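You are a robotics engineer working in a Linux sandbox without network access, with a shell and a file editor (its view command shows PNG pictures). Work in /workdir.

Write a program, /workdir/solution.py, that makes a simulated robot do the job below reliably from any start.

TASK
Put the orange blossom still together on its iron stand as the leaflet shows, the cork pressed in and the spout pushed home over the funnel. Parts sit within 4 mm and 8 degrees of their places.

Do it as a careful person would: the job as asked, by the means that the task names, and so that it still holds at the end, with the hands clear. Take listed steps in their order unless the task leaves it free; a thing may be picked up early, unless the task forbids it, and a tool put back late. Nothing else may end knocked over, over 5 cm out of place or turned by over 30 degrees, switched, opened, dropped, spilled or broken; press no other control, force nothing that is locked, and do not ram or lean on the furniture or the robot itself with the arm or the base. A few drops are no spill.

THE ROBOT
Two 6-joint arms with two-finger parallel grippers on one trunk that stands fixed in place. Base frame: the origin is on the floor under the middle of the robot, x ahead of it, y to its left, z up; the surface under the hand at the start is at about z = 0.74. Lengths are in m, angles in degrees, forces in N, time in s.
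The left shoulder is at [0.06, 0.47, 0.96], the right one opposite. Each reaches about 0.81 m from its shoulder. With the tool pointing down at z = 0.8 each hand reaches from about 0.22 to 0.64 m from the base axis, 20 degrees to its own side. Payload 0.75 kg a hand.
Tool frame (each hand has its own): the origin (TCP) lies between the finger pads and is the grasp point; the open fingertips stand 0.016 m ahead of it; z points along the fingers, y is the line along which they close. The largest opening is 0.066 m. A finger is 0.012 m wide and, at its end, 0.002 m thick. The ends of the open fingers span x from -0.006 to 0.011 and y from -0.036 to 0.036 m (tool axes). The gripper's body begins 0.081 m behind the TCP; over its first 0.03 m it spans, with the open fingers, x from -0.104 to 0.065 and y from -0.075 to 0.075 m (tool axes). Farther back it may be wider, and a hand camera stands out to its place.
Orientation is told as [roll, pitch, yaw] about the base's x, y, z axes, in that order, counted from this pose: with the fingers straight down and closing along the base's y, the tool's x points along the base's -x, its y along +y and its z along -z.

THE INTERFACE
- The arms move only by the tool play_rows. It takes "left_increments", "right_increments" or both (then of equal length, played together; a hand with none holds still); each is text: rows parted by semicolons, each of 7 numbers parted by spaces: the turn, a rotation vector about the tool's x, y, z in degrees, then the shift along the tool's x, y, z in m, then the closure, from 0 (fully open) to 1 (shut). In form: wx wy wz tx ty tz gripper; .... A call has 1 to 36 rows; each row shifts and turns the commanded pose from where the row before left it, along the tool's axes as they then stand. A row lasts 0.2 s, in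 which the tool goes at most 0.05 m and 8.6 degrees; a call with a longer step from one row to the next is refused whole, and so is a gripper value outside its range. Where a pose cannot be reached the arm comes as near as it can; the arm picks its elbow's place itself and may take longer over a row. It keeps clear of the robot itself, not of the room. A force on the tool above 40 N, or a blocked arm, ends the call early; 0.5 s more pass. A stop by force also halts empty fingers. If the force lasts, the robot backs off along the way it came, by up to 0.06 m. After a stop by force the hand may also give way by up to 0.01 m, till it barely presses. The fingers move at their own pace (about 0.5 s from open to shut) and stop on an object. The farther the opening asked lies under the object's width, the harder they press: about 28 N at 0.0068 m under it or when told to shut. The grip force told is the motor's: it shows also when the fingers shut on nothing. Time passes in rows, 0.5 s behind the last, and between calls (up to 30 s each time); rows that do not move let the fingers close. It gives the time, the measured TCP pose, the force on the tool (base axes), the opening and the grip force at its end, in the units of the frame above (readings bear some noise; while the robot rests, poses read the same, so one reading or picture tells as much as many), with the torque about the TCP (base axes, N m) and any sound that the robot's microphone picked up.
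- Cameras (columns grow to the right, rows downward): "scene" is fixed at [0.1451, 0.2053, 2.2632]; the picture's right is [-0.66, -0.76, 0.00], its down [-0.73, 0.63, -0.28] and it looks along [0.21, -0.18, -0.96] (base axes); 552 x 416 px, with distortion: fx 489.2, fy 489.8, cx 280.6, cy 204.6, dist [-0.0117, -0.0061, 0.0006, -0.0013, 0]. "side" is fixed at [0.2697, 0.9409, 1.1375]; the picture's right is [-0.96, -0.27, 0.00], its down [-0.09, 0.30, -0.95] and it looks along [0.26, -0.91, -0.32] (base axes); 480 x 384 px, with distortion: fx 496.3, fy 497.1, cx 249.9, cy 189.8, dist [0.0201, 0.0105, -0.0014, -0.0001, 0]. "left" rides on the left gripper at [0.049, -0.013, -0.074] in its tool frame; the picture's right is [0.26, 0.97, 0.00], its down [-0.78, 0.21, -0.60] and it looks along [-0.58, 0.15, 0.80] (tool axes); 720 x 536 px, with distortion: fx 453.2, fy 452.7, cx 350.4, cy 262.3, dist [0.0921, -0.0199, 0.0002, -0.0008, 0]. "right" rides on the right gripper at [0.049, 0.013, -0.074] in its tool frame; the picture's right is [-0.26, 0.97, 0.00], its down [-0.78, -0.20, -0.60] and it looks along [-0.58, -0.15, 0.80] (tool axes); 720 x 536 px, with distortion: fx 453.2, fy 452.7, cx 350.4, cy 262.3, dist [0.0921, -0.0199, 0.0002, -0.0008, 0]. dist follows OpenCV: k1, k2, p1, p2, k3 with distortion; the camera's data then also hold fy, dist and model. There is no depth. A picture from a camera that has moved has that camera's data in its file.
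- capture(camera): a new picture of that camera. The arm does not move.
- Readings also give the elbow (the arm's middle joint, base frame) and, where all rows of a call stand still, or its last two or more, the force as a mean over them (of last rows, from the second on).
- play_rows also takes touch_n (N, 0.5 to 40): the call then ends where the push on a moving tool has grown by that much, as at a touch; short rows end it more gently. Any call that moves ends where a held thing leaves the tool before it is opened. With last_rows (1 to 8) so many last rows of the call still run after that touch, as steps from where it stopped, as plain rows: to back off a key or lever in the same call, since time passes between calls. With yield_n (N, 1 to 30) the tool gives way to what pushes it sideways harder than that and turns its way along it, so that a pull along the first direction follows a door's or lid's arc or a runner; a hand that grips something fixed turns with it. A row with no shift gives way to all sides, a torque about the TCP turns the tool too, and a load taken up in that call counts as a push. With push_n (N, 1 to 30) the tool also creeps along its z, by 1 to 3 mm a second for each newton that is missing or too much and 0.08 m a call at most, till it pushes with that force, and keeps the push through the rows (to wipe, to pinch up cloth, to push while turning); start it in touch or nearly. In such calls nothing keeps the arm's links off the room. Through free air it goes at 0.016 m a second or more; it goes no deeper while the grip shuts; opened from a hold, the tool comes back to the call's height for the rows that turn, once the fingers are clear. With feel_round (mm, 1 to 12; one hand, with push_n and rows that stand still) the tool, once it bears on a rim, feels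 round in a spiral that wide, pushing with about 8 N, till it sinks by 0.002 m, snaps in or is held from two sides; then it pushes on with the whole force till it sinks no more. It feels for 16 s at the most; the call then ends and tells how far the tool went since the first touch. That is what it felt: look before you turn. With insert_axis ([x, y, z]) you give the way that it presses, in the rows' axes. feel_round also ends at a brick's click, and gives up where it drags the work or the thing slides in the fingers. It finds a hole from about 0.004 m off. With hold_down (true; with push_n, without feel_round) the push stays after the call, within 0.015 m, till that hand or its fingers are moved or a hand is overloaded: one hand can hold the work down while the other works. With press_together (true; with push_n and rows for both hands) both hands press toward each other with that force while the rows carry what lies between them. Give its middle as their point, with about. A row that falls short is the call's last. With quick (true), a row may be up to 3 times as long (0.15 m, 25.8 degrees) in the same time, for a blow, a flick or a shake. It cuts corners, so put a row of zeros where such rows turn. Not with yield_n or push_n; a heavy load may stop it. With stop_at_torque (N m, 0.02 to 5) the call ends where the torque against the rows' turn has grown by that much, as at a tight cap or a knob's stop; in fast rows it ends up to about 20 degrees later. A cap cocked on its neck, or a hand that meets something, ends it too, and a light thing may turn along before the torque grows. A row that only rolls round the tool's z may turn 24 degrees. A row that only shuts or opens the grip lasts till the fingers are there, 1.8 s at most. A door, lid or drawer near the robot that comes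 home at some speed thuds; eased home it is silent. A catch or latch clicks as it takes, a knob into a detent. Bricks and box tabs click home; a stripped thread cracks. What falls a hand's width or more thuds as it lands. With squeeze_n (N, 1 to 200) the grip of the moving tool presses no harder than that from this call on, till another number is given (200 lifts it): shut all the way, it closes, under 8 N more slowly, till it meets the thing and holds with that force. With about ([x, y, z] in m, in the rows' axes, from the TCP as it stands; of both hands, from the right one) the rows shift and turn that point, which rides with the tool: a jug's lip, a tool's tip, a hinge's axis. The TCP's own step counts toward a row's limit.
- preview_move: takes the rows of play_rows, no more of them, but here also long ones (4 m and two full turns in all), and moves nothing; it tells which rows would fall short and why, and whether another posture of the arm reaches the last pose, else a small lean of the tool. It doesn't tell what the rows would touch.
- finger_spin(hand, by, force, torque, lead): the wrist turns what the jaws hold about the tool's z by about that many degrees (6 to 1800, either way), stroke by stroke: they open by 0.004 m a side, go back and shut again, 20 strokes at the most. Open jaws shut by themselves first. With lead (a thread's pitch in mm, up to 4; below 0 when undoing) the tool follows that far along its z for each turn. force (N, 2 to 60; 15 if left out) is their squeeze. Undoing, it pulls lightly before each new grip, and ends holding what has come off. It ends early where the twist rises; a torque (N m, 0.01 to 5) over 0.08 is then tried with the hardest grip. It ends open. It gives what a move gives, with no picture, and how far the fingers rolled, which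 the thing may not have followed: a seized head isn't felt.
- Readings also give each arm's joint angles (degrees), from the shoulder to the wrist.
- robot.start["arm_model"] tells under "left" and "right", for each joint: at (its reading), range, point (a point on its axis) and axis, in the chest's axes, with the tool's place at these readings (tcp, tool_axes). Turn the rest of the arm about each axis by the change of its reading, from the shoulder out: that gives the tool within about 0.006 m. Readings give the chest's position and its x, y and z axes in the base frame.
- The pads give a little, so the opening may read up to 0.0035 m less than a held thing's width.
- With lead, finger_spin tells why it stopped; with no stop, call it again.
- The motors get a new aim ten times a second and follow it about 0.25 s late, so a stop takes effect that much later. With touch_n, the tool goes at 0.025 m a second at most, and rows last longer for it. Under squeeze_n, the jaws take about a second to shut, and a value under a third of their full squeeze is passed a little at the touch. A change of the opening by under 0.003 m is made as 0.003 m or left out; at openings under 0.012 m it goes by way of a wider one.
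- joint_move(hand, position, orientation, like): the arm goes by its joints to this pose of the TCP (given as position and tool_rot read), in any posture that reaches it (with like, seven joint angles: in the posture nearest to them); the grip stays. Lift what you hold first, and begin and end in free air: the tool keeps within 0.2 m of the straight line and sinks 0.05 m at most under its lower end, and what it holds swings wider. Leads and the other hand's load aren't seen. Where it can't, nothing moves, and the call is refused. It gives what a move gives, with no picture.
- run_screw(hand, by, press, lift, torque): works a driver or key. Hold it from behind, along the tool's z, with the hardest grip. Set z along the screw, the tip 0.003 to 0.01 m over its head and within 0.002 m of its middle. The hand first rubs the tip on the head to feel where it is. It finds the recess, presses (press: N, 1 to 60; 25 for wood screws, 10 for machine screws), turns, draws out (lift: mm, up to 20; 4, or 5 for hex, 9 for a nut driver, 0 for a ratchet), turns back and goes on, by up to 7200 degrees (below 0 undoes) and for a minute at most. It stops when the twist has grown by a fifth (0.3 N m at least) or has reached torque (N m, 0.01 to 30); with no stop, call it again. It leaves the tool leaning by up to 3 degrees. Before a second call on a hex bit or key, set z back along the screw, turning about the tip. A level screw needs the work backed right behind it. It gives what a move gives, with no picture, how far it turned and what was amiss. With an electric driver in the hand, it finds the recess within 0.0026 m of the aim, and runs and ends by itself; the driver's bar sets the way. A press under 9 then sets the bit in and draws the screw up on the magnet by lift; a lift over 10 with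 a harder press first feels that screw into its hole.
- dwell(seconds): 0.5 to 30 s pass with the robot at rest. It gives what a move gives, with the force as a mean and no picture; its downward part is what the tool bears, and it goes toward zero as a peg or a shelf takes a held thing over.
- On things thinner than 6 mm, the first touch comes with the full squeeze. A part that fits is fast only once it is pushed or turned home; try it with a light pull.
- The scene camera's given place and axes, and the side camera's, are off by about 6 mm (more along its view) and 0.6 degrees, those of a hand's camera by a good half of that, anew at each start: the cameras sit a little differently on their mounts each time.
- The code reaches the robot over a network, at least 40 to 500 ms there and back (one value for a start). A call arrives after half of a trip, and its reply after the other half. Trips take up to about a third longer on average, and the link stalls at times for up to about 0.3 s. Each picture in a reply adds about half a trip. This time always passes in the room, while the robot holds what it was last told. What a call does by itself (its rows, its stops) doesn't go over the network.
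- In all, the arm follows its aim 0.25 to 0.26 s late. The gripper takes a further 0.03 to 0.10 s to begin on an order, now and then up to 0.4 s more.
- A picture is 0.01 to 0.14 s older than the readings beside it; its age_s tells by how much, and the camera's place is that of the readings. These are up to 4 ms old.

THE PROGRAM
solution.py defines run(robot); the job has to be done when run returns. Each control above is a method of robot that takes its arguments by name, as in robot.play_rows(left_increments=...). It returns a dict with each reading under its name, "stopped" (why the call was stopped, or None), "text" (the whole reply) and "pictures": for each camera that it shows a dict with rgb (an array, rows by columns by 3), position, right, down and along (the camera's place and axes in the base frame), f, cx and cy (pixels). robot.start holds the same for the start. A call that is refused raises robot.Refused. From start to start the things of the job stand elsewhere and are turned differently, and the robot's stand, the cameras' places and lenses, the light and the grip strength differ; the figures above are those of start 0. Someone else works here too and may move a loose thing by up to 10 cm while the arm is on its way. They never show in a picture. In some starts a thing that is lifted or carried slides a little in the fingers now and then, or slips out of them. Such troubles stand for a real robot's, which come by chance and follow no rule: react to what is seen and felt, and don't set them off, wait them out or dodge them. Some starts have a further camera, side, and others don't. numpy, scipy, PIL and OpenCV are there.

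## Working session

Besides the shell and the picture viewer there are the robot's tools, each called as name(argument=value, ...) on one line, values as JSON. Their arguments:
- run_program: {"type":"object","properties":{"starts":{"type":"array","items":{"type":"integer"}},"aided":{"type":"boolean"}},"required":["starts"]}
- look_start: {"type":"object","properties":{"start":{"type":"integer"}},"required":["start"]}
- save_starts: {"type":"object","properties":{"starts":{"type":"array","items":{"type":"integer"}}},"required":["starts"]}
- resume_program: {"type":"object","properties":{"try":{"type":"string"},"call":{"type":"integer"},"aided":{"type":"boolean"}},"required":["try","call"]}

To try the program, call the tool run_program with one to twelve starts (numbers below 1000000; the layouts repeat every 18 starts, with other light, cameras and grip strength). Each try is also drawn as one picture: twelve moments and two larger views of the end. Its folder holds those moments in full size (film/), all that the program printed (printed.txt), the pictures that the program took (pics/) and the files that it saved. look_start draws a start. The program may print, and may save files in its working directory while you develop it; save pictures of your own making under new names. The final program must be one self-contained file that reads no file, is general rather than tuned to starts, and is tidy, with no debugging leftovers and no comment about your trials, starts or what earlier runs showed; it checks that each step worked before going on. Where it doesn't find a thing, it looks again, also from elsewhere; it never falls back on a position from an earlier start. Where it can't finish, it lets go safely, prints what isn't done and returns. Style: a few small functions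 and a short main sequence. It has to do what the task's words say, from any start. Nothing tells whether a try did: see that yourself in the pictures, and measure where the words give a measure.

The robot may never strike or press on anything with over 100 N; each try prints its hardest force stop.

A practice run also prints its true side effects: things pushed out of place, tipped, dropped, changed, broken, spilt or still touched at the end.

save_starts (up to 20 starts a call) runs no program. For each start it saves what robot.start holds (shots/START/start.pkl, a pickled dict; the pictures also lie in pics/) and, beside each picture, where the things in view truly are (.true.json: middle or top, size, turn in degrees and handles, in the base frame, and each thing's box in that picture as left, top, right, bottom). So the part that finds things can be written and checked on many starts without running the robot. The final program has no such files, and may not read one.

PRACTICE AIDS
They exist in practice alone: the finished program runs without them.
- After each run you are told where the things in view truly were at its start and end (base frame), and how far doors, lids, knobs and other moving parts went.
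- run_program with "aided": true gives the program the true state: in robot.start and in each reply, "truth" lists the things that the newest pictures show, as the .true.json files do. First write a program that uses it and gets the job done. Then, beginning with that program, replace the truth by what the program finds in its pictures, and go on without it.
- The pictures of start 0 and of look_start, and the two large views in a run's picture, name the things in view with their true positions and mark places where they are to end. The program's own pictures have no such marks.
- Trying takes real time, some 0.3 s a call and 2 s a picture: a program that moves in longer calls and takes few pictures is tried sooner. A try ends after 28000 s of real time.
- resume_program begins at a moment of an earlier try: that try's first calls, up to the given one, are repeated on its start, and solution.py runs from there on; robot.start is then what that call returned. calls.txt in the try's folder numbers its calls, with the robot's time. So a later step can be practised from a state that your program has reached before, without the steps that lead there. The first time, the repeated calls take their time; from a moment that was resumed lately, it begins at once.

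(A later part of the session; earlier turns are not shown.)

run_program(starts=[118,119,121,123,125,128], aided=true)

```text
start 118: the program ran to its end; ended at 1923 s after 789 calls; force stops 0; side effects: still lid on the floor; picture: runs/032_start118/film.png
truly, at the start (base frame, m): iron stand middle [0.517, -0.001, 0.748], turned -1.0 degrees; copper boiler middle [0.435, 0.592, 0.79], turned 164.0 degrees; blossom pan middle [0.648, 0.495, 0.776], turned -106.0 degrees; sieve disc middle [0.37, 0.271, 0.755], turned 35.0 degrees; cork ring middle [0.567, 0.3, 0.745], turned -87.0 degrees; copper cooler middle [0.637, -0.326, 0.792], turned 85.0 degrees; copper lid middle [0.467, -0.401, 0.765], turned 177.0 degrees; blossom water bottle middle [0.339, -0.291, 0.792], turned -106.0 degrees; tin funnel middle [0.414, -0.147, 0.763], turned -4.0 degrees; spout pipe middle [0.335, 0.084, 0.748], turned -79.0 degrees; cork stopper middle [0.318, -0.184, 0.753], turned 5.0 degrees; funnel block middle [0.345, -0.015, 0.751], turned -90.0 degrees; stopper block middle [0.335, -0.1, 0.749], turned -90.0 degrees
truly, at the end (base frame, m): iron stand middle [0.509, 0.025, 0.748], turned 63.0 degrees; copper boiler middle [0.483, -0.028, 0.795], turned -110.0 degrees; blossom pan middle [0.483, -0.027, 0.869], turned -147.0 degrees; sieve disc middle [0.482, -0.027, 0.864], turned 26.0 degrees; cork ring middle [0.483, -0.028, 0.907], turned 85.0 degrees; copper cooler middle [0.485, -0.025, 0.947], turned 64.0 degrees; copper lid middle [-0.187, -0.469, 0.025], turned -87.0 degrees; blossom water bottle middle [0.551, 0.106, 0.797], turned -165.0 degrees; tin funnel middle [0.551, 0.106, 0.854], turned 18.0 degrees; spout pipe middle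 [0.534, 0.075, 0.916], turned 63.0 degrees; cork stopper middle [0.445, -0.105, 0.978], turned 152.0 degrees; funnel block middle [0.345, -0.015, 0.751], turned -90.0 degrees; stopper block middle [0.335, -0.1, 0.749], turned -90.0 degrees; leaflet middle [0.825, 0.018, 0.873], turned -82.0 degrees
unrecovered seating the lid Trying again: the lid can't be found.
789 calls 7 troubles

start 119: the program ran to its end; ended at 155 s after 58 calls; force stops 0; side effects: none; picture: runs/032_start119/film.png
truly, at the start (base frame, m): iron stand middle [0.584, 0.021, 0.748], turned 123.0 degrees; copper boiler middle [0.466, 0.479, 0.79], turned 11.0 degrees; blossom pan middle [0.697, 0.446, 0.776], turned 71.0 degrees; sieve disc middle [0.419, 0.297, 0.755], turned -104.0 degrees; cork ring middle [0.598, 0.263, 0.745], turned -85.0 degrees; copper cooler middle [0.669, -0.342, 0.792], turned 71.0 degrees; copper lid middle [0.466, -0.424, 0.765], turned 108.0 degrees; blossom water bottle middle [0.486, -0.239, 0.792], turned -137.0 degrees; tin funnel middle [0.388, 0.15, 0.763], turned -103.0 degrees; spout pipe middle [0.395, 0.027, 0.748], turned -91.0 degrees; cork stopper middle [0.321, -0.056, 0.753], turned 155.0 degrees; funnel block middle [0.395, -0.065, 0.751], turned -90.0 degrees; stopper block middle [0.385, -0.15, 0.749], turned -90.0 degrees
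truly, at the end (base frame, m): iron stand middle [0.584, 0.021, 0.748], turned 123.0 degrees; copper boiler middle [0.466, 0.479, 0.79], turned 11.0 degrees; blossom pan middle [0.697, 0.446, 0.776], turned 71.0 degrees; sieve disc middle [0.419, 0.297, 0.755], turned -104.0 degrees; cork ring middle [0.598, 0.263, 0.745], turned -85.0 degrees; copper cooler middle [0.669, -0.342, 0.792], turned 71.0 degrees; copper lid middle [0.466, -0.424, 0.765], turned 108.0 degrees; blossom water bottle middle [0.486, -0.239, 0.792], turned -137.0 degrees; tin funnel middle [0.388, 0.15, 0.763], turned -103.0 degrees; spout pipe middle [0.395, 0.027, 0.748], turned -91.0 degrees; cork stopper middle [0.321, -0.056, 0.753], turned 155.0 degrees; stopper block middle [0.385, -0.15, 0.749], turned -90.0 degrees
,Dev.part.name,{k:v for k,v in Dev.truth.get(Dev.part.name,{}).items() if k in('centre','tilt','yaw')})
                             ^^^^^^^^
AttributeError: type object 'Dev' has no attribute 'part'

58 calls 1 troubles

start 121: the program ran to its end; ended at 725 s after 222 calls; force stops 0; side effects: none; picture: runs/032_start121/film.png
truly, at the start (base frame, m): iron stand middle [0.563, 0.093, 0.748], turned 76.0 degrees; copper boiler middle [0.434, 0.58, 0.79], turned -154.0 degrees; blossom pan middle [0.664, 0.519, 0.776], turned -138.0 degrees; sieve disc middle [0.382, 0.354, 0.755], turned -55.0 degrees; cork ring middle [0.591, 0.322, 0.745], turned -1.0 degrees; copper cooler middle [0.629, -0.338, 0.792], turned 118.0 degrees; copper lid middle [0.382, -0.372, 0.765], turned -135.0 degrees; blossom water bottle middle [0.397, -0.18, 0.792], turned -127.0 degrees; tin funnel middle [0.412, -0.044, 0.763], turned 87.0 degrees; spout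 pipe middle [0.344, 0.095, 0.748], turned -112.0 degrees; cork stopper middle [0.525, -0.081, 0.753], turned 137.0 degrees; stopper block middle [0.335, -0.1, 0.749], turned -90.0 degrees; funnel block middle [0.345, -0.015, 0.751], turned -90.0 degrees
truly, at the end (base frame, m): 
unrecovered seating the pan Trying again: the pan can't be found.
222 calls 2 troubles

start 123: the program ran to its end; ended at 1507 s after 621 calls; force stops 0; side effects: still funnel block was pushed out of place; picture: runs/032_start123/film.png
truly, at the start (base frame, m): iron stand middle [0.566, -0.059, 0.748], turned 93.0 degrees; copper boiler middle [0.426, 0.372, 0.79], turned -153.0 degrees; blossom pan middle [0.638, 0.349, 0.776], turned -100.0 degrees; sieve disc middle [0.339, 0.141, 0.755], turned 166.0 degrees; cork ring middle [0.562, 0.172, 0.745], turned -91.0 degrees; copper cooler middle [0.674, -0.412, 0.792], turned -3.0 degrees; copper lid middle [0.436, -0.466, 0.765], turned -50.0 degrees; blossom water bottle middle [0.341, -0.318, 0.792], turned -79.0 degrees; tin funnel middle [0.49, -0.281, 0.763], turned 72.0 degrees; spout pipe middle [0.346, -0.006, 0.748], turned -73.0 degrees; cork stopper middle [0.278, -0.218, 0.753], turned -100.0 degrees; stopper block middle [0.335, -0.2, 0.749], turned -90.0 degrees; funnel block middle [0.345, -0.115, 0.751], turned -90.0 degrees
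truly, at the end (base frame, m): iron stand middle [0.487, 0.032, 0.748], turned 84.0 degrees; copper boiler middle [0.48, -0.028, 0.795], turned 37.0 degrees; blossom pan middle [0.481, -0.027, 0.869], turned -117.0 degrees; sieve disc middle [0.482, -0.029, 0.864], turned -70.0 degrees; cork ring middle [0.482, -0.026, 0.907], turned -105.0 degrees; copper cooler middle [0.483, -0.022, 0.947], turned 84.0 degrees; copper lid middle [0.482, -0.027, 1.018], turned 140.0 degrees; blossom water bottle middle [0.412, 0.037, 0.766], turned -4.0 degrees; tin funnel middle [0.291, 0.108, 0.756], turned 18.0 degrees; spout pipe middle [0.439, 0.355, 0.748], turned 178.0 degrees; cork stopper middle [0.474, -0.112, 0.978], turned -8.0 degrees; stopper block middle [0.335, -0.2, 0.749], turned -90.0 degrees
unrecovered seating the bottle Trying again: no hand can carry the bottle.
unrecovered seating the spout Trying again: no hand can carry the spout.
621 calls 12 troubles

start 125: the program ran to its end; ended at 2253 s after 850 calls; force stops 0; side effects: still spout on the floor; picture: runs/032_start125/film.png
truly, at the start (base frame, m): iron stand middle [0.504, -0.019, 0.748], turned -93.0 degrees; copper boiler middle [0.44, 0.438, 0.79], turned 18.0 degrees; blossom pan middle [0.686, 0.383, 0.776], turned 161.0 degrees; sieve disc middle [0.323, 0.169, 0.755], turned 120.0 degrees; cork ring middle [0.489, 0.241, 0.745], turned 178.0 degrees; copper cooler middle [0.623, -0.396, 0.792], turned 169.0 degrees; copper lid middle [0.407, -0.457, 0.765], turned -75.0 degrees; blossom water bottle middle [0.498, -0.262, 0.792], turned 95.0 degrees; tin funnel middle [0.654, -0.138, 0.763], turned -144.0 degrees; spout pipe middle [0.329, -0.027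, 0.748], turned -82.0 degrees; cork stopper middle [0.344, -0.318, 0.753], turned 179.0 degrees; stopper block middle [0.335, -0.2, 0.749], turned -90.0 degrees; funnel block middle [0.345, -0.115, 0.751], turned -90.0 degrees
truly, at the end (base frame, m): iron stand middle [0.5, 0.029, 0.748], turned 65.0 degrees; copper boiler middle [0.474, -0.026, 0.795], turned 83.0 degrees; blossom pan middle [0.475, -0.025, 0.869], turned 128.0 degrees; sieve disc middle [0.377, 0.073, 0.758], turned 148.0 degrees; cork ring middle [0.475, -0.026, 0.907], turned 29.0 degrees; copper cooler middle [0.476, -0.023, 0.947], turned 65.0 degrees; copper lid middle [0.474, -0.027, 1.018], turned 94.0 degrees; blossom water bottle middle [0.537, 0.11, 0.797], turned -72.0 degrees; tin funnel middle [0.436, 0.152, 0.763], turned -142.0 degrees; spout pipe middle [0.456, 0.353, 0.008], turned -151.0 degrees; cork stopper middle [0.438, -0.105, 0.978], turned 60.0 degrees
unrecovered seating the sieve Trying again: the fingers missed the sieve.
unrecovered seating the funnel Trying again: no hand can carry the funnel.
unrecovered seating the spout Trying again: the spout can't be found.
850 calls 13 troubles

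start 128: the program ran to its end; ended at 2136 s after 892 calls; force stops 0; side effects: none; picture: runs/032_start128/film.png
truly, at the start (base frame, m): iron stand middle [0.585, -0.186, 0.748], turned 76.0 degrees; copper boiler middle [0.397, 0.315, 0.79], turned -114.0 degrees; blossom pan middle [0.68, 0.372, 0.776], turned -134.0 degrees; sieve disc middle [0.398, 0.103, 0.755], turned -71.0 degrees; cork ring middle [0.619, 0.078, 0.745], turned -68.0 degrees; copper cooler middle [0.652, -0.56, 0.792], turned 166.0 degrees; copper lid middle [0.359, -0.43, 0.765], turned -123.0 degrees; blossom water bottle middle [0.619, -0.386, 0.792], turned 101.0 degrees; tin funnel middle [0.443, -0.247, 0.763], turned -14.0 degrees; spout pipe middle [0.413, -0.048, 0.748], turned -120.0 degrees; cork stopper middle [0.385, -0.168, 0.753], turned -41.0 degrees; stopper block middle [0.335, -0.3, 0.749], turned -90.0 degrees; funnel block middle [0.345, -0.215, 0.751], turned -90.0 degrees
truly, at the end (base frame, m): iron stand middle [0.481, 0.028, 0.748], turned 80.0 degrees; copper boiler middle [0.471, -0.029, 0.795], turned -28.0 degrees; blossom pan middle [0.471, -0.03, 0.869], turned -171.0 degrees; sieve disc middle [0.47, -0.029, 0.864], turned -86.0 degrees; cork ring middle [0.472, -0.029, 0.907], turned -68.0 degrees; copper cooler middle [0.472, -0.025, 0.947], turned 80.0 degrees; copper lid middle [0.471, -0.029, 1.018], turned 133.0 degrees; blossom water bottle middle [0.496, 0.117, 0.797], turned -47.0 degrees; tin funnel middle [0.553, 0.029, 0.766], turned -121.0 degrees; spout pipe middle [0.536, 0.339, 0.748], turned 95.0 degrees; cork stopper middle [0.457, -0.113, 0.978], turned 161.0 degrees; stopper block middle [0.335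, -0.3, 0.749], turned -90.0 degrees; funnel block middle [0.341, -0.216, 0.751], turned -84.0 degrees
unrecovered seating the funnel Trying again: the funnel can't be found.
unrecovered seating the spout Trying again: the funnel can't be found.
892 calls 11 troubles
```

```bash
cd /workdir; for s in 118 119 121 123 125 128; do echo "== $s"; grep -h "DROP\|Trying\|UNRECOV\|TRUTH\|BUG\|SITS.*True" runs/032_start$s/log.txt | grep -v "dropped on purpose" | awk '!/SITS/ || 1' | sed 's/ \+/ /g' | cut -c1-140 | awk '/DROP/{d=1} /SITS/{if(d){print "      -> seated",$4; d=0}; next} /TRUTH/{if(prev~/DROP/){prev=$0;next}} {print; prev=$0}'; done
```

```text
== 118
204 472 DROP pan f 0.92 at [503.3 -6.1 935. ] from seat [ 21.5 21.7 64.8]
      -> seated pan
299 752 DROP sieve f 0.42 at [ 408.6 203.1 1024.6] from seat [-77.6 228.2 160.5]
      -> seated sieve
369 910 DROP ring f 0.45 at [ 614. 220.7 946.6] from seat [ 132. 245.3 40.4]
      -> seated ring
471 1119 Trying again: the arm stopped (stopped in row 1 (right hand): the held thing left the tool; the commanded pose is now the measured 
471 1119 TRUTH cooler {'centre': [0.626, -0.321, 0.794], 'yaw': 86.0, 'tilt': 1}
533 1277 DROP cork f 0.81 at [ 380.9 -168.7 1027.3] from seat [-66.7 -64.7 49.7]
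      -> seated cork
611 1465 DROP lid f 0.85 at [ 439.4 -84.5 1117.2] from seat [-49.4 -63.8 99.2]
674 1649 Trying again: the lid can't be found.
674 1649 TRUTH lid {'centre': [-0.187, -0.469, 0.025], 'yaw': -87.0, 'tilt': 0}
674 1649 UNRECOVERED seating the lid Trying again: the lid can't be found.
      -> seated bottle
== 119
 58 155 Trying again: the lid can't be found.
 print(f"Trying again: {why}.")
 _print2(*a); log('TRUTH',Dev.part.name,{k:v for k,v in Dev.truth.get(Dev.part.name,{}).items() if k in('centre','tilt','yaw')})
== 121
150 460 DROP pan f 0.93 at [506.8 -10.2 937.6] from seat [ 19.3 18.2 68.3]
222 724 Trying again: the pan can't be found.
222 724 TRUTH pan {}
222 724 UNRECOVERED seating the pan Trying again: the pan can't be found.
== 123
236 585 DROP sieve f 0.55 at [ 409.7 73.7 1005. ] from seat [-74.1 106.4 140.8]
      -> seated sieve
313 752 DROP ring f 0.95 at [482.5 -17.8 978.3] from seat [-2.3 8.6 70.7]
      -> seated ring
396 928 Trying again: the arm stopped (stopped in row 4 (right hand): the held thing left the tool; the commanded pose is now the measured o
396 928 TRUTH cooler {'centre': [0.674, -0.412, 0.792], 'yaw': -3.0, 'tilt': 0}
514 1191 DROP lid f 0.69 at [ 405.7 -130. 1159.1] from seat [ -84.1 -109.3 141.2]
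      -> seated lid
578 1381 DROP bottle f 0.53 at [ 367.4 124.5 890. ] from seat [-114.9 -14.7 99.7]
587 1399 Trying again: no hand can carry the bottle.
587 1399 TRUTH bottle {'centre': [0.412, 0.037, 0.766], 'yaw': -4.0, 'tilt': 90}
589 1409 Trying again: no hand can carry the bottle.
589 1409 TRUTH bottle {'centre': [0.412, 0.037, 0.766], 'yaw': -4.0, 'tilt': 90}
591 1419 Trying again: no hand can carry the bottle.
591 1419 TRUTH bottle {'centre': [0.412, 0.037, 0.766], 'yaw': -4.0, 'tilt': 90}
591 1419 UNRECOVERED seating the bottle Trying again: no hand can carry the bottle.
606 1458 DROP spout f 0.54 at [ 439.2 165.9 997.5] from seat [-39.5 145.8 102.7]
617 1484 Trying again: no hand can carry the spout.
617 1484 TRUTH spout {'centre': [0.439, 0.355, 0.748], 'yaw': 178.0, 'tilt': 90}
619 1496 Trying again: no hand can carry the spout.
619 1496 TRUTH spout {'centre': [0.439, 0.355, 0.748], 'yaw': 178.0, 'tilt': 90}
621 1507 Trying again: no hand can carry the spout.
621 1507 TRUTH spout {'centre': [0.439, 0.355, 0.748], 'yaw': 178.0, 'tilt': 90}
621 1507 UNRECOVERED seating the spout Trying again: no hand can carry the spout.
== 125
333 786 DROP sieve f 0.69 at [ 424. 65.5 1033.2] from seat [-62.5 96.4 169.5]
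339 798 Trying again: the arm stopped (left hand out of reach, approached as far as the arm can).
339 798 TRUTH sieve {'centre': [0.355, 0.306, 0.783], 'yaw': 120.0, 'tilt': 0}
360 866 Trying again: the sieve isn't where it was.
360 866 TRUTH sieve {'centre': [0.393, 0.061, 0.757], 'yaw': 136.0, 'tilt': 166}
379 925 Trying again: the fingers missed the sieve.
379 925 TRUTH sieve {'centre': [0.393, 0.061, 0.757], 'yaw': 136.0, 'tilt': 166}
379 925 UNRECOVERED seating the sieve Trying again: the fingers missed the sieve.
399 990 DROP ring f 0.78 at [ 497.4 20.7 965.9] from seat [ 15.2 48.9 58.8]
405 1002 Trying again: the arm stopped (left hand out of reach, approached as far as the arm can).
405 1002 TRUTH ring {'centre': [0.487, 0.236, 0.773], 'yaw': -178.0, 'tilt': 2}
      -> seated ring
626 1563 DROP lid f 0.60 at [ 501.9 -183.9 1027.4] from seat [ 17.2 -144.6 13.4]
      -> seated lid
737 1881 DROP funnel f 0.97 at [ 546.9 108.2 913.8] from seat [ 3.7 -0.1 60.1]
770 1981 Trying again: no hand can carry the funnel.
770 1981 TRUTH funnel {'centre': [0.436, 0.152, 0.763], 'yaw': -142.0, 'tilt': 180}
773 1990 Trying again: no hand can carry the funnel.
773 1990 TRUTH funnel {'centre': [0.436, 0.152, 0.763], 'yaw': -142.0, 'tilt': 180}
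776 1998 Trying again: no hand can carry the funnel.
776 1998 TRUTH funnel {'centre': [0.436, 0.152, 0.763], 'yaw': -142.0, 'tilt': 180}
776 1998 UNRECOVERED seating the funnel Trying again: no hand can carry the funnel.
788 2031 DROP spout f 0.53 at [ 401.9 105.4 922.3] from seat [-139.1 45.2 12.7]
850 2252 Trying again: the spout can't be found.
850 2252 TRUTH spout {'centre': [0.456, 0.353, 0.008], 'yaw': -151.0, 'tilt': 90}
850 2252 UNRECOVERED seating the spout Trying again: the spout can't be found.
== 128
 78 187 Trying again: the arm stopped (stopped in row 1 (right hand): the held thing left the tool; the commanded pose is now the measured o
 78 187 TRUTH stand {'centre': [0.585, -0.186, 0.748], 'yaw': 76.0, 'tilt': 0}
294 657 DROP sieve f 0.78 at [ 513.6 -130.1 982. ] from seat [ 35.7 -101.5 117.3]
      -> seated sieve
408 896 DROP ring f 0.88 at [ 484.9 -27.9 1006.3] from seat [ 8.9 1.8 98.8]
414 904 Trying again: the arm stopped (left hand out of reach, approached as far as the arm can).
414 904 TRUTH ring {'centre': [0.562, 0.25, 0.771], 'yaw': -116.0, 'tilt': 1}
      -> seated ring
546 1230 DROP cork f 0.70 at [ 335.7 -197.8 1035. ] from seat [-119.7 -84.2 57.1]
      -> seated cork
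622 1397 DROP lid f 0.73 at [ 502.6 -220.8 1065. ] from seat [ 23.1 -196.9 46.5]
      -> seated lid
681 1533 DROP bottle f 0.79 at [ 480.2 131.9 869.1] from seat [-23.8 14.1 72.4]
      -> seated bottle
743 1690 DROP funnel f 0.96 at [ 499.9 122.2 934.3] from seat [-3.5 5.1 80.1]
815 1908 Trying again: the funnel can't be found.
815 1908 TRUTH funnel {'centre': [0.553, 0.029, 0.766], 'yaw': -121.0, 'tilt': 173}
815 1908 UNRECOVERED seating the funnel Trying again: the funnel can't be found.
830 1955 DROP spout f 0.60 at [ 500.2 186.1 1026. ] from seat [ 24.4 145.5 140. ]
892 2136 Trying again: the funnel can't be found.
892 2136 TRUTH spout {'centre': [0.536, 0.339, 0.748], 'yaw': 95.0, 'tilt': 90}
892 2136 UNRECOVERED seating the spout Trying again: the funnel can't be found.
```

```bash
cd /workdir; ls; wc -l src/*.py; ls runs | tail -30
```

```text
build.py
d
dev
dump.py
mont.py
old
pics
runs
shots
solution.py
src
start0
truth.py
v
   125 src/a_head.py
   160 src/b_shape.py
    78 src/c0_kin.py
   109 src/c1_parts.py
   142 src/d_things.py
   219 src/e_view.py
   142 src/f_arm.py
   238 src/g_bench.py
   215 src/h_find.py
   220 src/i_plan.py
   154 src/j_hands.py
   268 src/k_seat.py
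   186 src/l_stand.py
   127 src/m_main.py
  2383 total
028_start62
028_start63
028_start64
028_start65
028_start66
028_start67
028_start68
028_start71
028_start77
028_start78
029_start100
029_start101
029_start102
029_start103
029_start104
029_start105
029_start106
029_start107
029_start108
029_start109
029_start110
029_start111
030_start104
031_start104
032_start118
032_start119
032_start121
032_start123
032_start125
032_start128
```

```bash
cd /workdir; cat src/h_find.py
```

```text
# ---------------------------------------------------------------- finding things on the table

LARGE = 0.058   # parts of a greater radius lie flat on the table, and aren't mistaken for the leaflet's drawings
PLAIN = 0.8     # an agreement on which no other way of lying needs to be tried
CELL = 0.004
CELLS = np.stack(np.broadcast_arrays(np.arange(0.2, 0.9, CELL)[:, None], np.arange(-0.76, 0.76, CELL), TABLE), -1)


class Search:
    """Looks in one view for parts whose place isn't known: first by their colour, then by their edges."""

    def __init__(self, view, scenery, top):
        self.view, self.scenery, self.top = view, scenery, top
        width, height = np.array(view.size) // 4
        rows, columns = grid(range(height), range(width))
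        self.far, self.stuff = (x.reshape(height, width) for x in view.cast(scenery, 4.0 * np.c_[columns, rows] + 1.5))
        self.bare = 1 - cv2.resize(cv2.dilate(np.float32(np.isfinite(self.far)), None), view.size)
        tone, bare = self.from_above(0)
        bluish = tone[(bare > 0.5) & (tone[..., 0] < 0) & (tone[..., 1] < -0.01)]
        self.table = np.median(bluish, 0) if len(bluish) else np.zeros(3)

    def from_above(self, height):
        """The tones on a level plane, and where it shows over the table."""
        pixels = self.view.project(CELLS + height * UP)
        shown = self.view.inside(pixels, 0) & (CELLS[..., 0] > self.top[0, 0] - 0.035)
        return sample(self.view.tones(1), pixels), sample(self.bare, pixels) * shown

    def likeness(self, tone, stuff):
        weights = np.array([1.3, 1, 0.4])
        off = np.linalg.norm((tone - self.table - FILLS[stuff]) * weights, axis=-1)
        width = 0.3 * np.linalg.norm(FILLS[stuff] * weights, axis=-1) + 0.04 + 0.04 * (stuff == BACKGROUND)
        return np.exp(-0.5 * (off / width) ** 2)

    def clues(self, shape, rest):
        """Where a patch of the shape's colour and size lies on the table: the best few places for its middle."""
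        middle = apply(rest, shape.middle)
        radii = np.linalg.norm((apply(rest, shape.skin) - middle)[:, :2], axis=1) / CELL
        outer = np.percentile(radii, 90)
        line = np.arange(-int(1.2 * outer + 5), int(1.2 * outer + 5) + 1)
        r = np.hypot(*np.meshgrid(line, line))
        inside, border = (r > radii.min() - 0.5) & (r < outer), (r > 1.2 * outer + 1) & (r < line[-1])
        tone, bare = self.from_above(middle[2])
        alike, blank = self.likeness(tone, shape.stuff), self.likeness(tone, BACKGROUND)
        patch = cv2.filter2D(np.maximum(alike - blank, 0) * bare, -1, inside / inside.sum())
        clear = cv2.filter2D(blank * bare + 0.6 * (1 - bare), -1, border / border.sum())
        score = np.float32(patch * clear * ((CELLS[..., 0] < self.top[1, 0] + 0.005) | (shape.radius > LARGE)))
        peaks = np.flatnonzero((score > 0.06) & (score >= cv2.dilate(score, np.ones((len(line) // 2,) * 2, np.uint8))))
        return CELLS.reshape(-1, 3)[peaks[np.argsort(-score.ravel()[peaks])[:3]]] + middle[2] * UP

    def evidence(self, height, stuff):
        """How much each cell of a level plane looks like the material; fairly so where that can't be told."""
        cells, eye = CELLS + height * UP, self.view.eye
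        pixels = self.view.project(cells)
        columns, rows = np.moveaxis(np.clip(pixels // 4, 0, np.array(self.far.shape[::-1]) - 1).astype(int), -1, 0)
        hidden = self.far[rows, columns] < np.linalg.norm(cells - eye, axis=-1)
        alike = self.likeness(sample(self.view.tones(1), pixels), stuff)
        behind = eye[0] + (cells[..., 0] - eye[0]) * (eye[2] - TABLE) / (eye[2] - TABLE - height)
        usable = self.view.inside(pixels, 0) & (behind > self.top[0, 0] - 0.03)
        return np.float32(usable * np.where(hidden | (self.stuff[rows, columns] == stuff), 0.25, alike))

    def votes(self, part):
        """For each way of leaning, the place where most of the part would lie on its own colour, and how much."""
        shape, (height, width) = part.shape, CELLS.shape[:2]
        n, points = int(shape.radius / CELL) + 1, thinned(shape.skin, shape.radius / 4)
        layers = np.array([np.pad(self.evidence(k * CELL, shape.stuff), n) for k in range(2 * n + 1)])
        on_table = ((CELLS[..., :2] > self.top[0] - 0.02) & (CELLS[..., :2] < self.top[1] + 0.02)).all(-1)
        for lying in leanings(part.kind):
            middle = apply(lying, shape.middle)
            cells = np.round((apply(lying, points) - middle * (1, 1, 0)) / CELL).astype(int) + (n, n, 0)
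            score = sum(layers[k, i:i + height, j:j + width] for i, j, k in cells) * on_table / len(cells)
            yield score.max(), lying, CELLS.reshape(-1, 3)[score.argmax()] + middle[2] * UP

    def lay(self, part, lying, pixel):
        """Puts the part on the table, lying so, with its middle at that pixel."""
        middle, eye, ray = apply(lying, part.shape.middle), self.view.eye, self.view.rays(pixel[None])[0]
        height, tilt = (6, 7) if part.fallen else (0.3, 0.2) if part.shape.radius > LARGE else (1.5, 2)
        unsure = spread((30, 30, height), (tilt, tilt, 20))
        part.put(None, shifted(lying, eye + ray * (TABLE + middle[2] - eye[2]) / ray[2] - middle), unsure)

    def guesses(self, part, starts, count):
        """From ways of lying near places, the best few by the part's edges: each a way of lying and a pixel."""
        before, found = part.doubt.save(), []
        for lying, place in starts:
            pixel = self.view.project(place)
            reach = (0.3 * part.shape.radius + 0.006) * self.view.K[0, 0] / norm(place - self.view.eye)
            self.lay(part, lying, pixel)
            edges = Edges(self.view, part, self.scenery, 4 + 60 * part.shape.radius)
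            if edges.share > 0.25:
                found += [(score, lying, pixel + shift) for score, shift in edges.shifts(reach, 1 + (len(starts) == 1))]
        part.doubt.restore(before)
        return [guess[1:] for guess in sorted(found, key=lambda guess: -guess[0])[:count] if guess[0] > 0.3]

    def swivel(self, part):
        """Turns a round part about its axis to where its fittings show."""
        def support(local):
            part.local = local
            edges = Edges(self.view, part, self.scenery, 3)
            return edges.weights @ (edges.pulls(*edges.search(4), 1.8)[1] - 0.5)
        part.local = max(part.local @ turn(2, np.arange(0, 360, 5)), key=support)
        part.loosen(spread(0, (0, 0, 5)))
        return refine(self.view, part, self.scenery, 4.5)

    def covering(self, part):
        """How much of the part shows, how well that has its colour, and how well its surroundings have the table's."""
        corners = self.view.project(part.skin())
        low, high = corners.min(0), corners.max(0)
        step = max((high - low).max() / 40, 1)
        pixels = np.stack(np.meshgrid(*(np.arange(a - 6 * step, b + 6 * step, step) for a, b in zip(low, high))), -1)
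        far, stuff = (x.reshape(pixels.shape[:2]) for x in self.view.cast([part], pixels.reshape(-1, 2)))
        hidden = self.view.cast(self.scenery, pixels.reshape(-1, 2))[0].reshape(far.shape)
        shown = self.view.inside(pixels) & (np.isinf(hidden) | (far < hidden))
        within = np.isfinite(far)
        around = cv2.dilate(np.uint8(within), None, iterations=5) > cv2.dilate(np.uint8(within), None)
        eye, rays = self.view.eye, self.view.rays(pixels.reshape(-1, 2))
        around &= (eye[0] + rays[:, 0] * (TABLE - eye[2]) / rays[:, 2] > self.top[0, 0] - 0.025).reshape(far.shape)
        alike = self.likeness(sample(self.view.tones(1), pixels), stuff)
        coloured, bare = ((alike * zone).sum() / (zone.sum() + 1) for zone in (within & shown, around & shown))
        return shown[within].mean(), coloured, bare

    def fit(self, part, lying, pixel):
        """Fits the part from this start; gives how sure it is that the part lies there."""
        self.lay(part, lying, pixel)
        score = refine(self.view, part, self.scenery, 7)
        if score < FAIR:
            return 0
        shown, coloured, bare = self.covering(part)
        enough = 0.55 if part.shape.radius > LARGE else 0.85
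        return score * min(1, shown / enough) ** 2 * min(1, coloured / 0.45) * min(1, bare / 0.6)

    def trial(self, part, lying, pixel, handicap):
        """Tries a guess out: gives how sure it is, the part, and its way of lying and its pixel after the fit."""
        before = part.doubt.save()
        score = self.fit(part, lying, pixel) - handicap
        if part.fallen:
            lying = shifted(part.at, -TABLE * UP)
        else:
            lying = turn(2, np.degrees(change(lying, part.at)[5])) @ lying
        pixel = self.view.project(part.middle())
        part.doubt.restore(before)
        return score, part, lying, pixel

    def trials(self, part):
        """Tries the ways in which the part can rest on the table and, once it has fallen, those of leaning."""
        found = []
        for rare, rest in enumerate(part.kind.rests):
            yaws = np.arange(0, 360, 15 if part.name in OBLONG or abs(rest[2, 2]) < 0.99 else 360)
            for place in self.clues(part.shape, rest):
                starts = [(lying, place) for lying in turn(2, yaws) @ rest]
                found += [self.trial(part, *guess, 0.08 * rare) for guess in self.guesses(part, starts, 3)]
        if part.fallen and all(trial[0] < PLAIN for trial in found):
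            starts = [vote[1:] for vote in sorted(self.votes(part), key=lambda vote: -vote[0])[:60] if vote[0] > 0.4]
            found += [self.trial(part, *guess, 0.04) for guess in self.guesses(part, starts, 8)]
        return found

    def face_outward(self, ring):
        """Takes the more open one of the ring's two like sides for its top."""
        others = cKDTree(np.vstack([other.skin() for other in self.scenery if isinstance(other, Part)]))
        sides = ring.at @ np.array([UPRIGHT, pose(2 * ring.shape.middle) @ turn(0, 180)])
        fronts = apply(sides, [0.06 * UP])[:, 0]
        ring.local = sides[np.minimum(others.query(fronts)[0], fronts[:, 2] - TABLE).argmax()]

    def find(self, parts):
        """Places those of the parts that show, the surest and largest first."""
        trials = [trial for part in parts for trial in self.trials(part) if trial[0] > SURE]
        for _, part, lying, pixel in sorted(trials, key=lambda trial: -trial[0] - trial[1].shape.radius):
            if part.lost:
                before = part.doubt.save()
                part.lost = self.fit(part, lying, pixel) < SURE or any(overlap(part, other) for other in self.scenery)
                if part.lost:
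                    part.doubt.restore(before)
                    continue
                if part.name == "cooler":
                    self.swivel(part)
                if part.name == "ring" and part.fallen:
                    self.face_outward(part)
                self.scenery.append(part)


def leanings(kind):
    """A part's usual rest, tilted and turned every way, with its lowest point on the table."""
    tilt, yaw = grid(range(0, 181, 15), range(0, 360, 15))
    poses = (turn(2, yaw) @ turn(1, tilt) @ kind.rests[0])[(tilt % 180 > 0) | (yaw == 0)]
    return shifted(poses, -apply(poses, kind.shape.skin)[..., 2:].min(1) * UP)


def rank(part):
    """Large parts are looked for first, then the blocks, so that they aren't taken for the small ones."""
    return 0 if part.shape.radius > LARGE else 1 if part.name in BLOCKS else 2


def free_top(picture):
    """The least and greatest x and y of the table top before the leaflet."""
    axes = np.c_[picture["right"], picture["down"], picture["along"]]
    view = View(picture, Thing(Doubt(), local=pose(picture["position"], axes)))
    tone, x, y = sample(view.tones(1), view.project(CELLS)), CELLS[..., 0], CELLS[..., 1]
    amid = tone[(abs(x - 0.5) < 0.15) & (abs(y) < 0.4)]
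    table = np.median(amid[amid[:, 1] < np.median(amid[:, 1])], 0)
    bare = np.linalg.norm((tone - table) * (1, 1, 0.1), axis=-1) < 0.05
    paper = np.uint8(~bare & (tone[..., 2] < table[2] + 0.03) & (x > 0.6) & (abs(y) < 0.4))
    _, labels, stats, _ = cv2.connectedComponentsWithStats(cv2.morphologyEx(paper, cv2.MORPH_CLOSE, np.ones((3, 3))))
    far = x[labels == 1 + stats[1:, 4].argmax()].min() if stats[1:, 4].max(initial=0) > 300 else FAR
    x, y = x[bare.mean(1) > 0.25, 0], y[0, bare.mean(0) > 0.25]
    return np.array([(x.min(initial=0.32) + 0.025, y.min(initial=-0.5) + 0.025),
                     (far - 0.02, y.max(initial=0.5) - 0.025)])


def overlap(part, other):
    """Whether two parts take up much the same room."""
    if not isinstance(other, Part) or norm(part.middle() - other.middle()) > part.shape.radius + other.shape.radius:
        return False
    small, large = sorted((part, other), key=lambda p: p.shape.radius)
    sides = ConvexHull(large.skin()).equations
    return ((small.skin() @ sides[:, :3].T + sides[:, 3]).max(1) < 0.002).mean() > 0.45
```

```bash
cd /workdir; cat runs/032_start119/log.txt | head -120; cat runs/032_start119/printed.txt | tail -30
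```

```text
  0    0 STEP get_ready
  3    5   go r 18 at [ 318 -472 1098] miss [-2.  -2.1 -1.7] 1.1d sag [ 1.5  0.5 -0.7 -1.3  0.3  1.2] F [ 4.2  0.5  3.4] gap 66.0
  4    9   go l 14 at [  396   394  1083] miss [-0.4  0.7 -0.5] 0.9d sag [ 0.6  0.3 -0.5 -1.   0.4  0.8] F [ 5.6 -1.   2.6] gap 66.0
  5    9 look l  +boiler LOST stand,pan,sieve,ring,cooler,cork,lid,bottle,funnel,spout,cork block,funnel block
  6   18   go l 12 at [  291   256  1084] miss [-1.7  2.   0.5] 0.7d sag [ 0.4  0.5 -0.6 -0.4  0.2  0.3] F [ 2.6 -1.3  0.1] gap 66.0
  7   18 look l boile 0.87 +pan +sieve +ring +funnel +spout LOST stand,cooler,cork,lid,bottle,cork block,funnel block
  8   26   go l 12 at [  309    74  1078] miss [-0.9 -2.8 -5.8] 0.6d sag [-0.1  0.  -0.9  0.1  0.6  0.1] F [-4.2  6.9 -4.8] gap 66.0
  9   26 look l spout 0.89 ring 0.88 sieve 0.86 funne 0.83 +stand +cooler +cork +funnel block LOST lid,bottle,cork block
 10   35   go l 19 at [  317   471  1105] miss [-2.5  0.   5.2] 1.0d sag [ 0.6  0.7 -0.5 -0.8  0.1  0.5] F [ 3.8 -0.7  3. ] gap 66.0
 11   37   go r 4 at [ 294 -474 1084] miss [ 2.  -0.  -1.7] 0.8d sag [ 1.1 -0.3 -0.4 -0.9  0.1  1.1] F [-3.5  1.  -4. ] gap 66.0
 12   37 look r coole 0.75 LOST lid,bottle,cork block
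 13   43   go r 11 at [ 347 -347 1087] miss [-0.1  0.9  1.2] 0.7d sag [ 0.6 -0.4 -0.1 -0.4 -0.   0.3] F [-4.8 -2.1 -3.5] gap 66.0
 14   43 look r stand 0.85 ring 0.86 spout 0.89 funne 0.89 coole 0.76 sieve 0.85 boile 0.78 funne 0.73 cork 0.70 LOST lid,bottle,cork block
 15   47   go r 12 at [ 303  -76 1086] miss [-3.1  2.3  0.2] 0.5d sag [ 0.  -0.5  0.3 -0.2 -0.3  0.2] F [-4.6 -8.5 -4.9] gap 66.0
 16   47 look r stand 0.85 pan 0.79 ring 0.88 funne 0.86 spout 0.90 cork 0.87 funne 0.64 LOST lid,bottle,cork block
 17   52   go r 19 at [ 318 -472 1101] miss [-2.3 -2.2  1.4] 1.2d sag [ 1.5  0.3 -0.2 -1.5 -0.1  1.5] F [ 3.5 -0.3  3.3] gap 66.0
 18   57   go l 17 at [ 342  164  975] miss [ 0.3 -2.  -5.3] 1.1d sag [ 0.2 -0.4 -0.  -0.2 -0.2  0.4] F [-4.1  4.8 -2. ] gap 66.0
 19   57 look l spout 0.87 stand 0.80 funne 0.88 funne 0.82 cork 0.63 +cork block LOST lid,bottle
 20   61   go l 11 at [ 371  377  982] miss [-0.9  0.1  0.7] 0.7d sag [ 0.2  0.3 -0.6 -0.3  0.4  0.3] F [ 5.3 -2.4  1.4] gap 66.0
 21   61 look l sieve 0.86 LOST lid,bottle
 22   68   go l 19 at [  318   471  1096] miss [-2.9  0.6 -2.7] 0.8d sag [ 0.9  0.6 -1.  -1.   0.4  0.8] F [ 1.5  0.  -1.7] gap 66.0
 23   75   go r 17 at [ 356 -157  978] miss [-3.8  5.1 -3.9] 1.6d sag [ 0.  -0.3 -0.1 -0.1  0.  -0.2] F [-5.  -5.7 -1.8] gap 66.0
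 24   75 look r cork  0.74 funne 0.79 spout 0.89 cork 0.60 funne 0.70 sieve 0.85 LOST lid,bottle
 25   79   go r 11 at [ 372 -380  984] miss [-2.1 -0.2  2. ] 0.7d sag [ 0.3  0.4 -0.5 -0.7  0.1  0.3] F [ 5.7  2.4  1.9] gap 66.0
 26   79 look r cork 0.79 LOST lid,bottle
 27   85   go r 19 at [ 321 -471 1101] miss [ 0.8 -0.8  1.3] 0.7d sag [ 1.   0.4 -0.3 -1.4  0.2  0.8] F [ 2.4  0.3  0. ] gap 66.0
 28   90   go l 19 at [  500   474  1077] miss [ 4.1 -2.2 -6.9] 1.0d sag [ 0.6 -0.9 -0.1 -1.   0.   0.3] F [-7.4 -0.5 -3.6] gap 66.0
 29   90 look l pan 0.77 boile 0.83 ring 0.86 LOST lid,bottle
 30   93   go l 11 at [  494   225  1086] miss [-2.1 -0.9  2.9] 0.3d sag [ 0.2 -0.7  0.1 -0.7 -0.4 -0. ] F [-8.1  3.7 -4.3] gap 66.0
 31   93 look l pan 0.81 ring 0.88 stand 0.84 boile 0.87 sieve 0.87 LOST lid,bottle
 32   96   go l 6 at [  522   122  1073] miss [-1.   0.1 -3. ] 0.6d sag [ 0.2 -0.8 -0.1 -0.5 -0.6 -0.2] F [-1.7  1.9 -0.1] gap 66.0
 33   96 look l stand 0.85 ring 0.88 spout 0.84 funne 0.84 sieve 0.88 LOST lid,bottle
 34  102   go l 21 at [  316   471  1104] miss [-3.7  0.3  4. ] 1.8d sag [ 0.9  0.8 -0.7 -1.3  0.   0.8] F [ 4.4 -0.7  2.2] gap 66.0
 35  106   go r 15 at [ 495 -473 1079] miss [ 2.9  1.5 -7.2] 1.1d sag [ 0.6 -0.8  0.1 -0.9 -0.   0.4] F [-8.3  0.3 -4.4] gap 66.0
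 36  106 look r coole 0.72 LOST lid,bottle
 37  109   go r 11 at [ 491 -223 1090] miss [-1.5  1.1  4.6] 0.5d sag [ 0.4 -0.7  0.8 -0.8 -0.5 -0.2] F [-10.6  -5.5  -6.4] gap 66.0
 38  109 look r coole 0.78 stand 0.83 LOST lid,bottle
 39  112   go r 7 at [ 520 -119 1074] miss [ 0.1  0.7 -6.2] 0.7d sag [ 0.3 -1.   0.4 -0.4 -0.4 -0.3] F [-4.5 -2.9 -0.2] gap 66.0
 40  112 look r stand 0.85 coole 0.76 funne 0.75 cork  0.78 spout 0.81 LOST lid,bottle
 41  118   go r 24 at [ 315 -471 1102] miss [-4.  -1.2  1.5] 1.5d sag [ 1.3  0.5 -0.6 -1.4  0.3  1.2] F [ 4.5  0.   2.6] gap 66.0
 42  124   go l 24 at [ 403   36  961] miss [ -4.   -4.7 -10.3] 1.4d sag [-0.2 -0.1 -0.8 -0.1  0.5 -0.3] F [-7.8  8.2 -2.8] gap 66.0
 43  124 look l stand 0.83 spout 0.86 funne 0.80 funne 0.76 cork  0.85 LOST lid,bottle
 44  128   go l 12 at [ 422  155  972] miss [ 0.9 -0.5  1.6] 0.3d sag [-0.1 -0.2 -0.5 -0.2  0.4  0. ] F [ 5.9 -3.7  0.8] gap 66.0
 45  128 look l ring 0.89 pan 0.74 stand 0.82 boile 0.80 sieve 0.87 funne 0.83 LOST lid,bottle
 46  131   go l 8 at [ 466  313  971] miss [-1.2 -1.3  1. ] 0.5d sag [-0.1 -0.1 -0.4 -0.7  0.   0.3] F [ 6.2 -2.6  0.9] gap 66.0
 47  131 look l boile 0.86 sieve 0.85 LOST lid,bottle
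 48  134   go l 10 at [ 501  503  967] miss [ 0.9  2.5 -3.9] 0.6d sag [ 0.4 -0.7 -0.3 -1.2  0.1  0.7] F [-5.1 -0.8 -1.1] gap 66.0
 49  134 look l boile 0.75 LOST lid,bottle
 50  139   go l 20 at [  316   475  1101] miss [-5.1  4.7  3.7] 1.3d sag [ 1.3  1.  -1.  -1.1  0.3  1.1] F [ 4.3 -0.1  1.5] gap 66.0
 51  145   go r 24 at [398 -35 965] miss [-5.6  6.8 -7.7] 1.4d sag [-0.  -0.6  0.1 -0.1  0.2 -0.3] F [-6.2 -8.1 -2.5] gap 66.0
 52  145 look r stand 0.84 funne 0.83 spout 0.81 cork  0.80 funne 0.64 ring 0.71 LOST lid,bottle
 53  149   go r 11 at [ 419 -153  973] miss [ 0.5 -0.2 -0. ] 0.5d sag [ 0.2 -1.   0.6 -0.4 -0.3  0.1] F [ 6.5  4.6  1.6] gap 66.0
 54  149 look r coole 0.81 cork  0.71 stand 0.85 LOST lid,bottle
 55  152   go r 8 at [ 465 -309  974] miss [-1.8  1.2  1. ] 0.6d sag [ 0.  -0.4 -0.1 -0.7  0.2  0.2] F [ 6.4  2.7  0.7] gap 66.0
 56  152 look r coole 0.82 LOST lid,bottle
 57  155   go r 10 at [ 501 -498  968] miss [-1.6  0.1 -5.9] 0.9d sag [ 0.2 -0.9 -0.5 -1.1  0.3  0.5] F [-6.   1.4 -1.6] gap 66.0
 58  155 look r  LOST lid,bottle
 58  155 Trying again: the lid can't be found.
 58  155 Traceback (most recent call last):
  File "solution.py", line 2314, in persist
    if step(bench, *details):
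       ~~~~^^^^^^^^^^^^^^^^^
  File "solution.py", line 2529, in guarded
    try: return step(b,*d)
                ~~~~^^^^^^
  File "solution.py", line 2330, in get_ready
    survey(bench, 6)
    ~~~~~~^^^^^^^^^^
  File "solution.py", line 1674, in survey
    raise Trouble(f"the {missing(bench)[0].name} can't be found")
<run_path>.Trouble: the lid can't be found

During handling of the above exception, another exception occurred:

Traceback (most recent call last):
  File "solution.py", line 2543, in run
    try: _run(Rec(robot))
         ~~~~^^^^^^^^^^^^
  File "solution.py", line 2571, in _job
    try: persist(b,step,*part)
         ~~~~~~~^^^^^^^^^^^^^^
  File "solution.py", line 2533, in persist
    try: _persist(b,guarded,*details)
         ~~~~~~~~^^^^^^^^^^^^^^^^^^^^
  File "solution.py", line 2319, in persist
    print(f"Trying again: {why}.")
    ~~~~~^^^^^^^^^^^^^^^^^^^^^^^^^
  File "solution.py", line 2565, in print
    _print2(*a); log('TRUTH',Dev.part.name,{k:v for k,v in Dev.truth.get(Dev.part.name,{}).items() if k in('centre','tilt','yaw')})
                             ^^^^^^^^
AttributeError: type object 'Dev' has no attribute 'part'

 58  155 ===== end
,Dev.part.name,{k:v for k,v in Dev.truth.get(Dev.part.name,{}).items() if k in('centre','tilt','yaw')})
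                             ^^^^^^^^
AttributeError: type object 'Dev' has no attribute 'part'

58 calls 1 troubles
```

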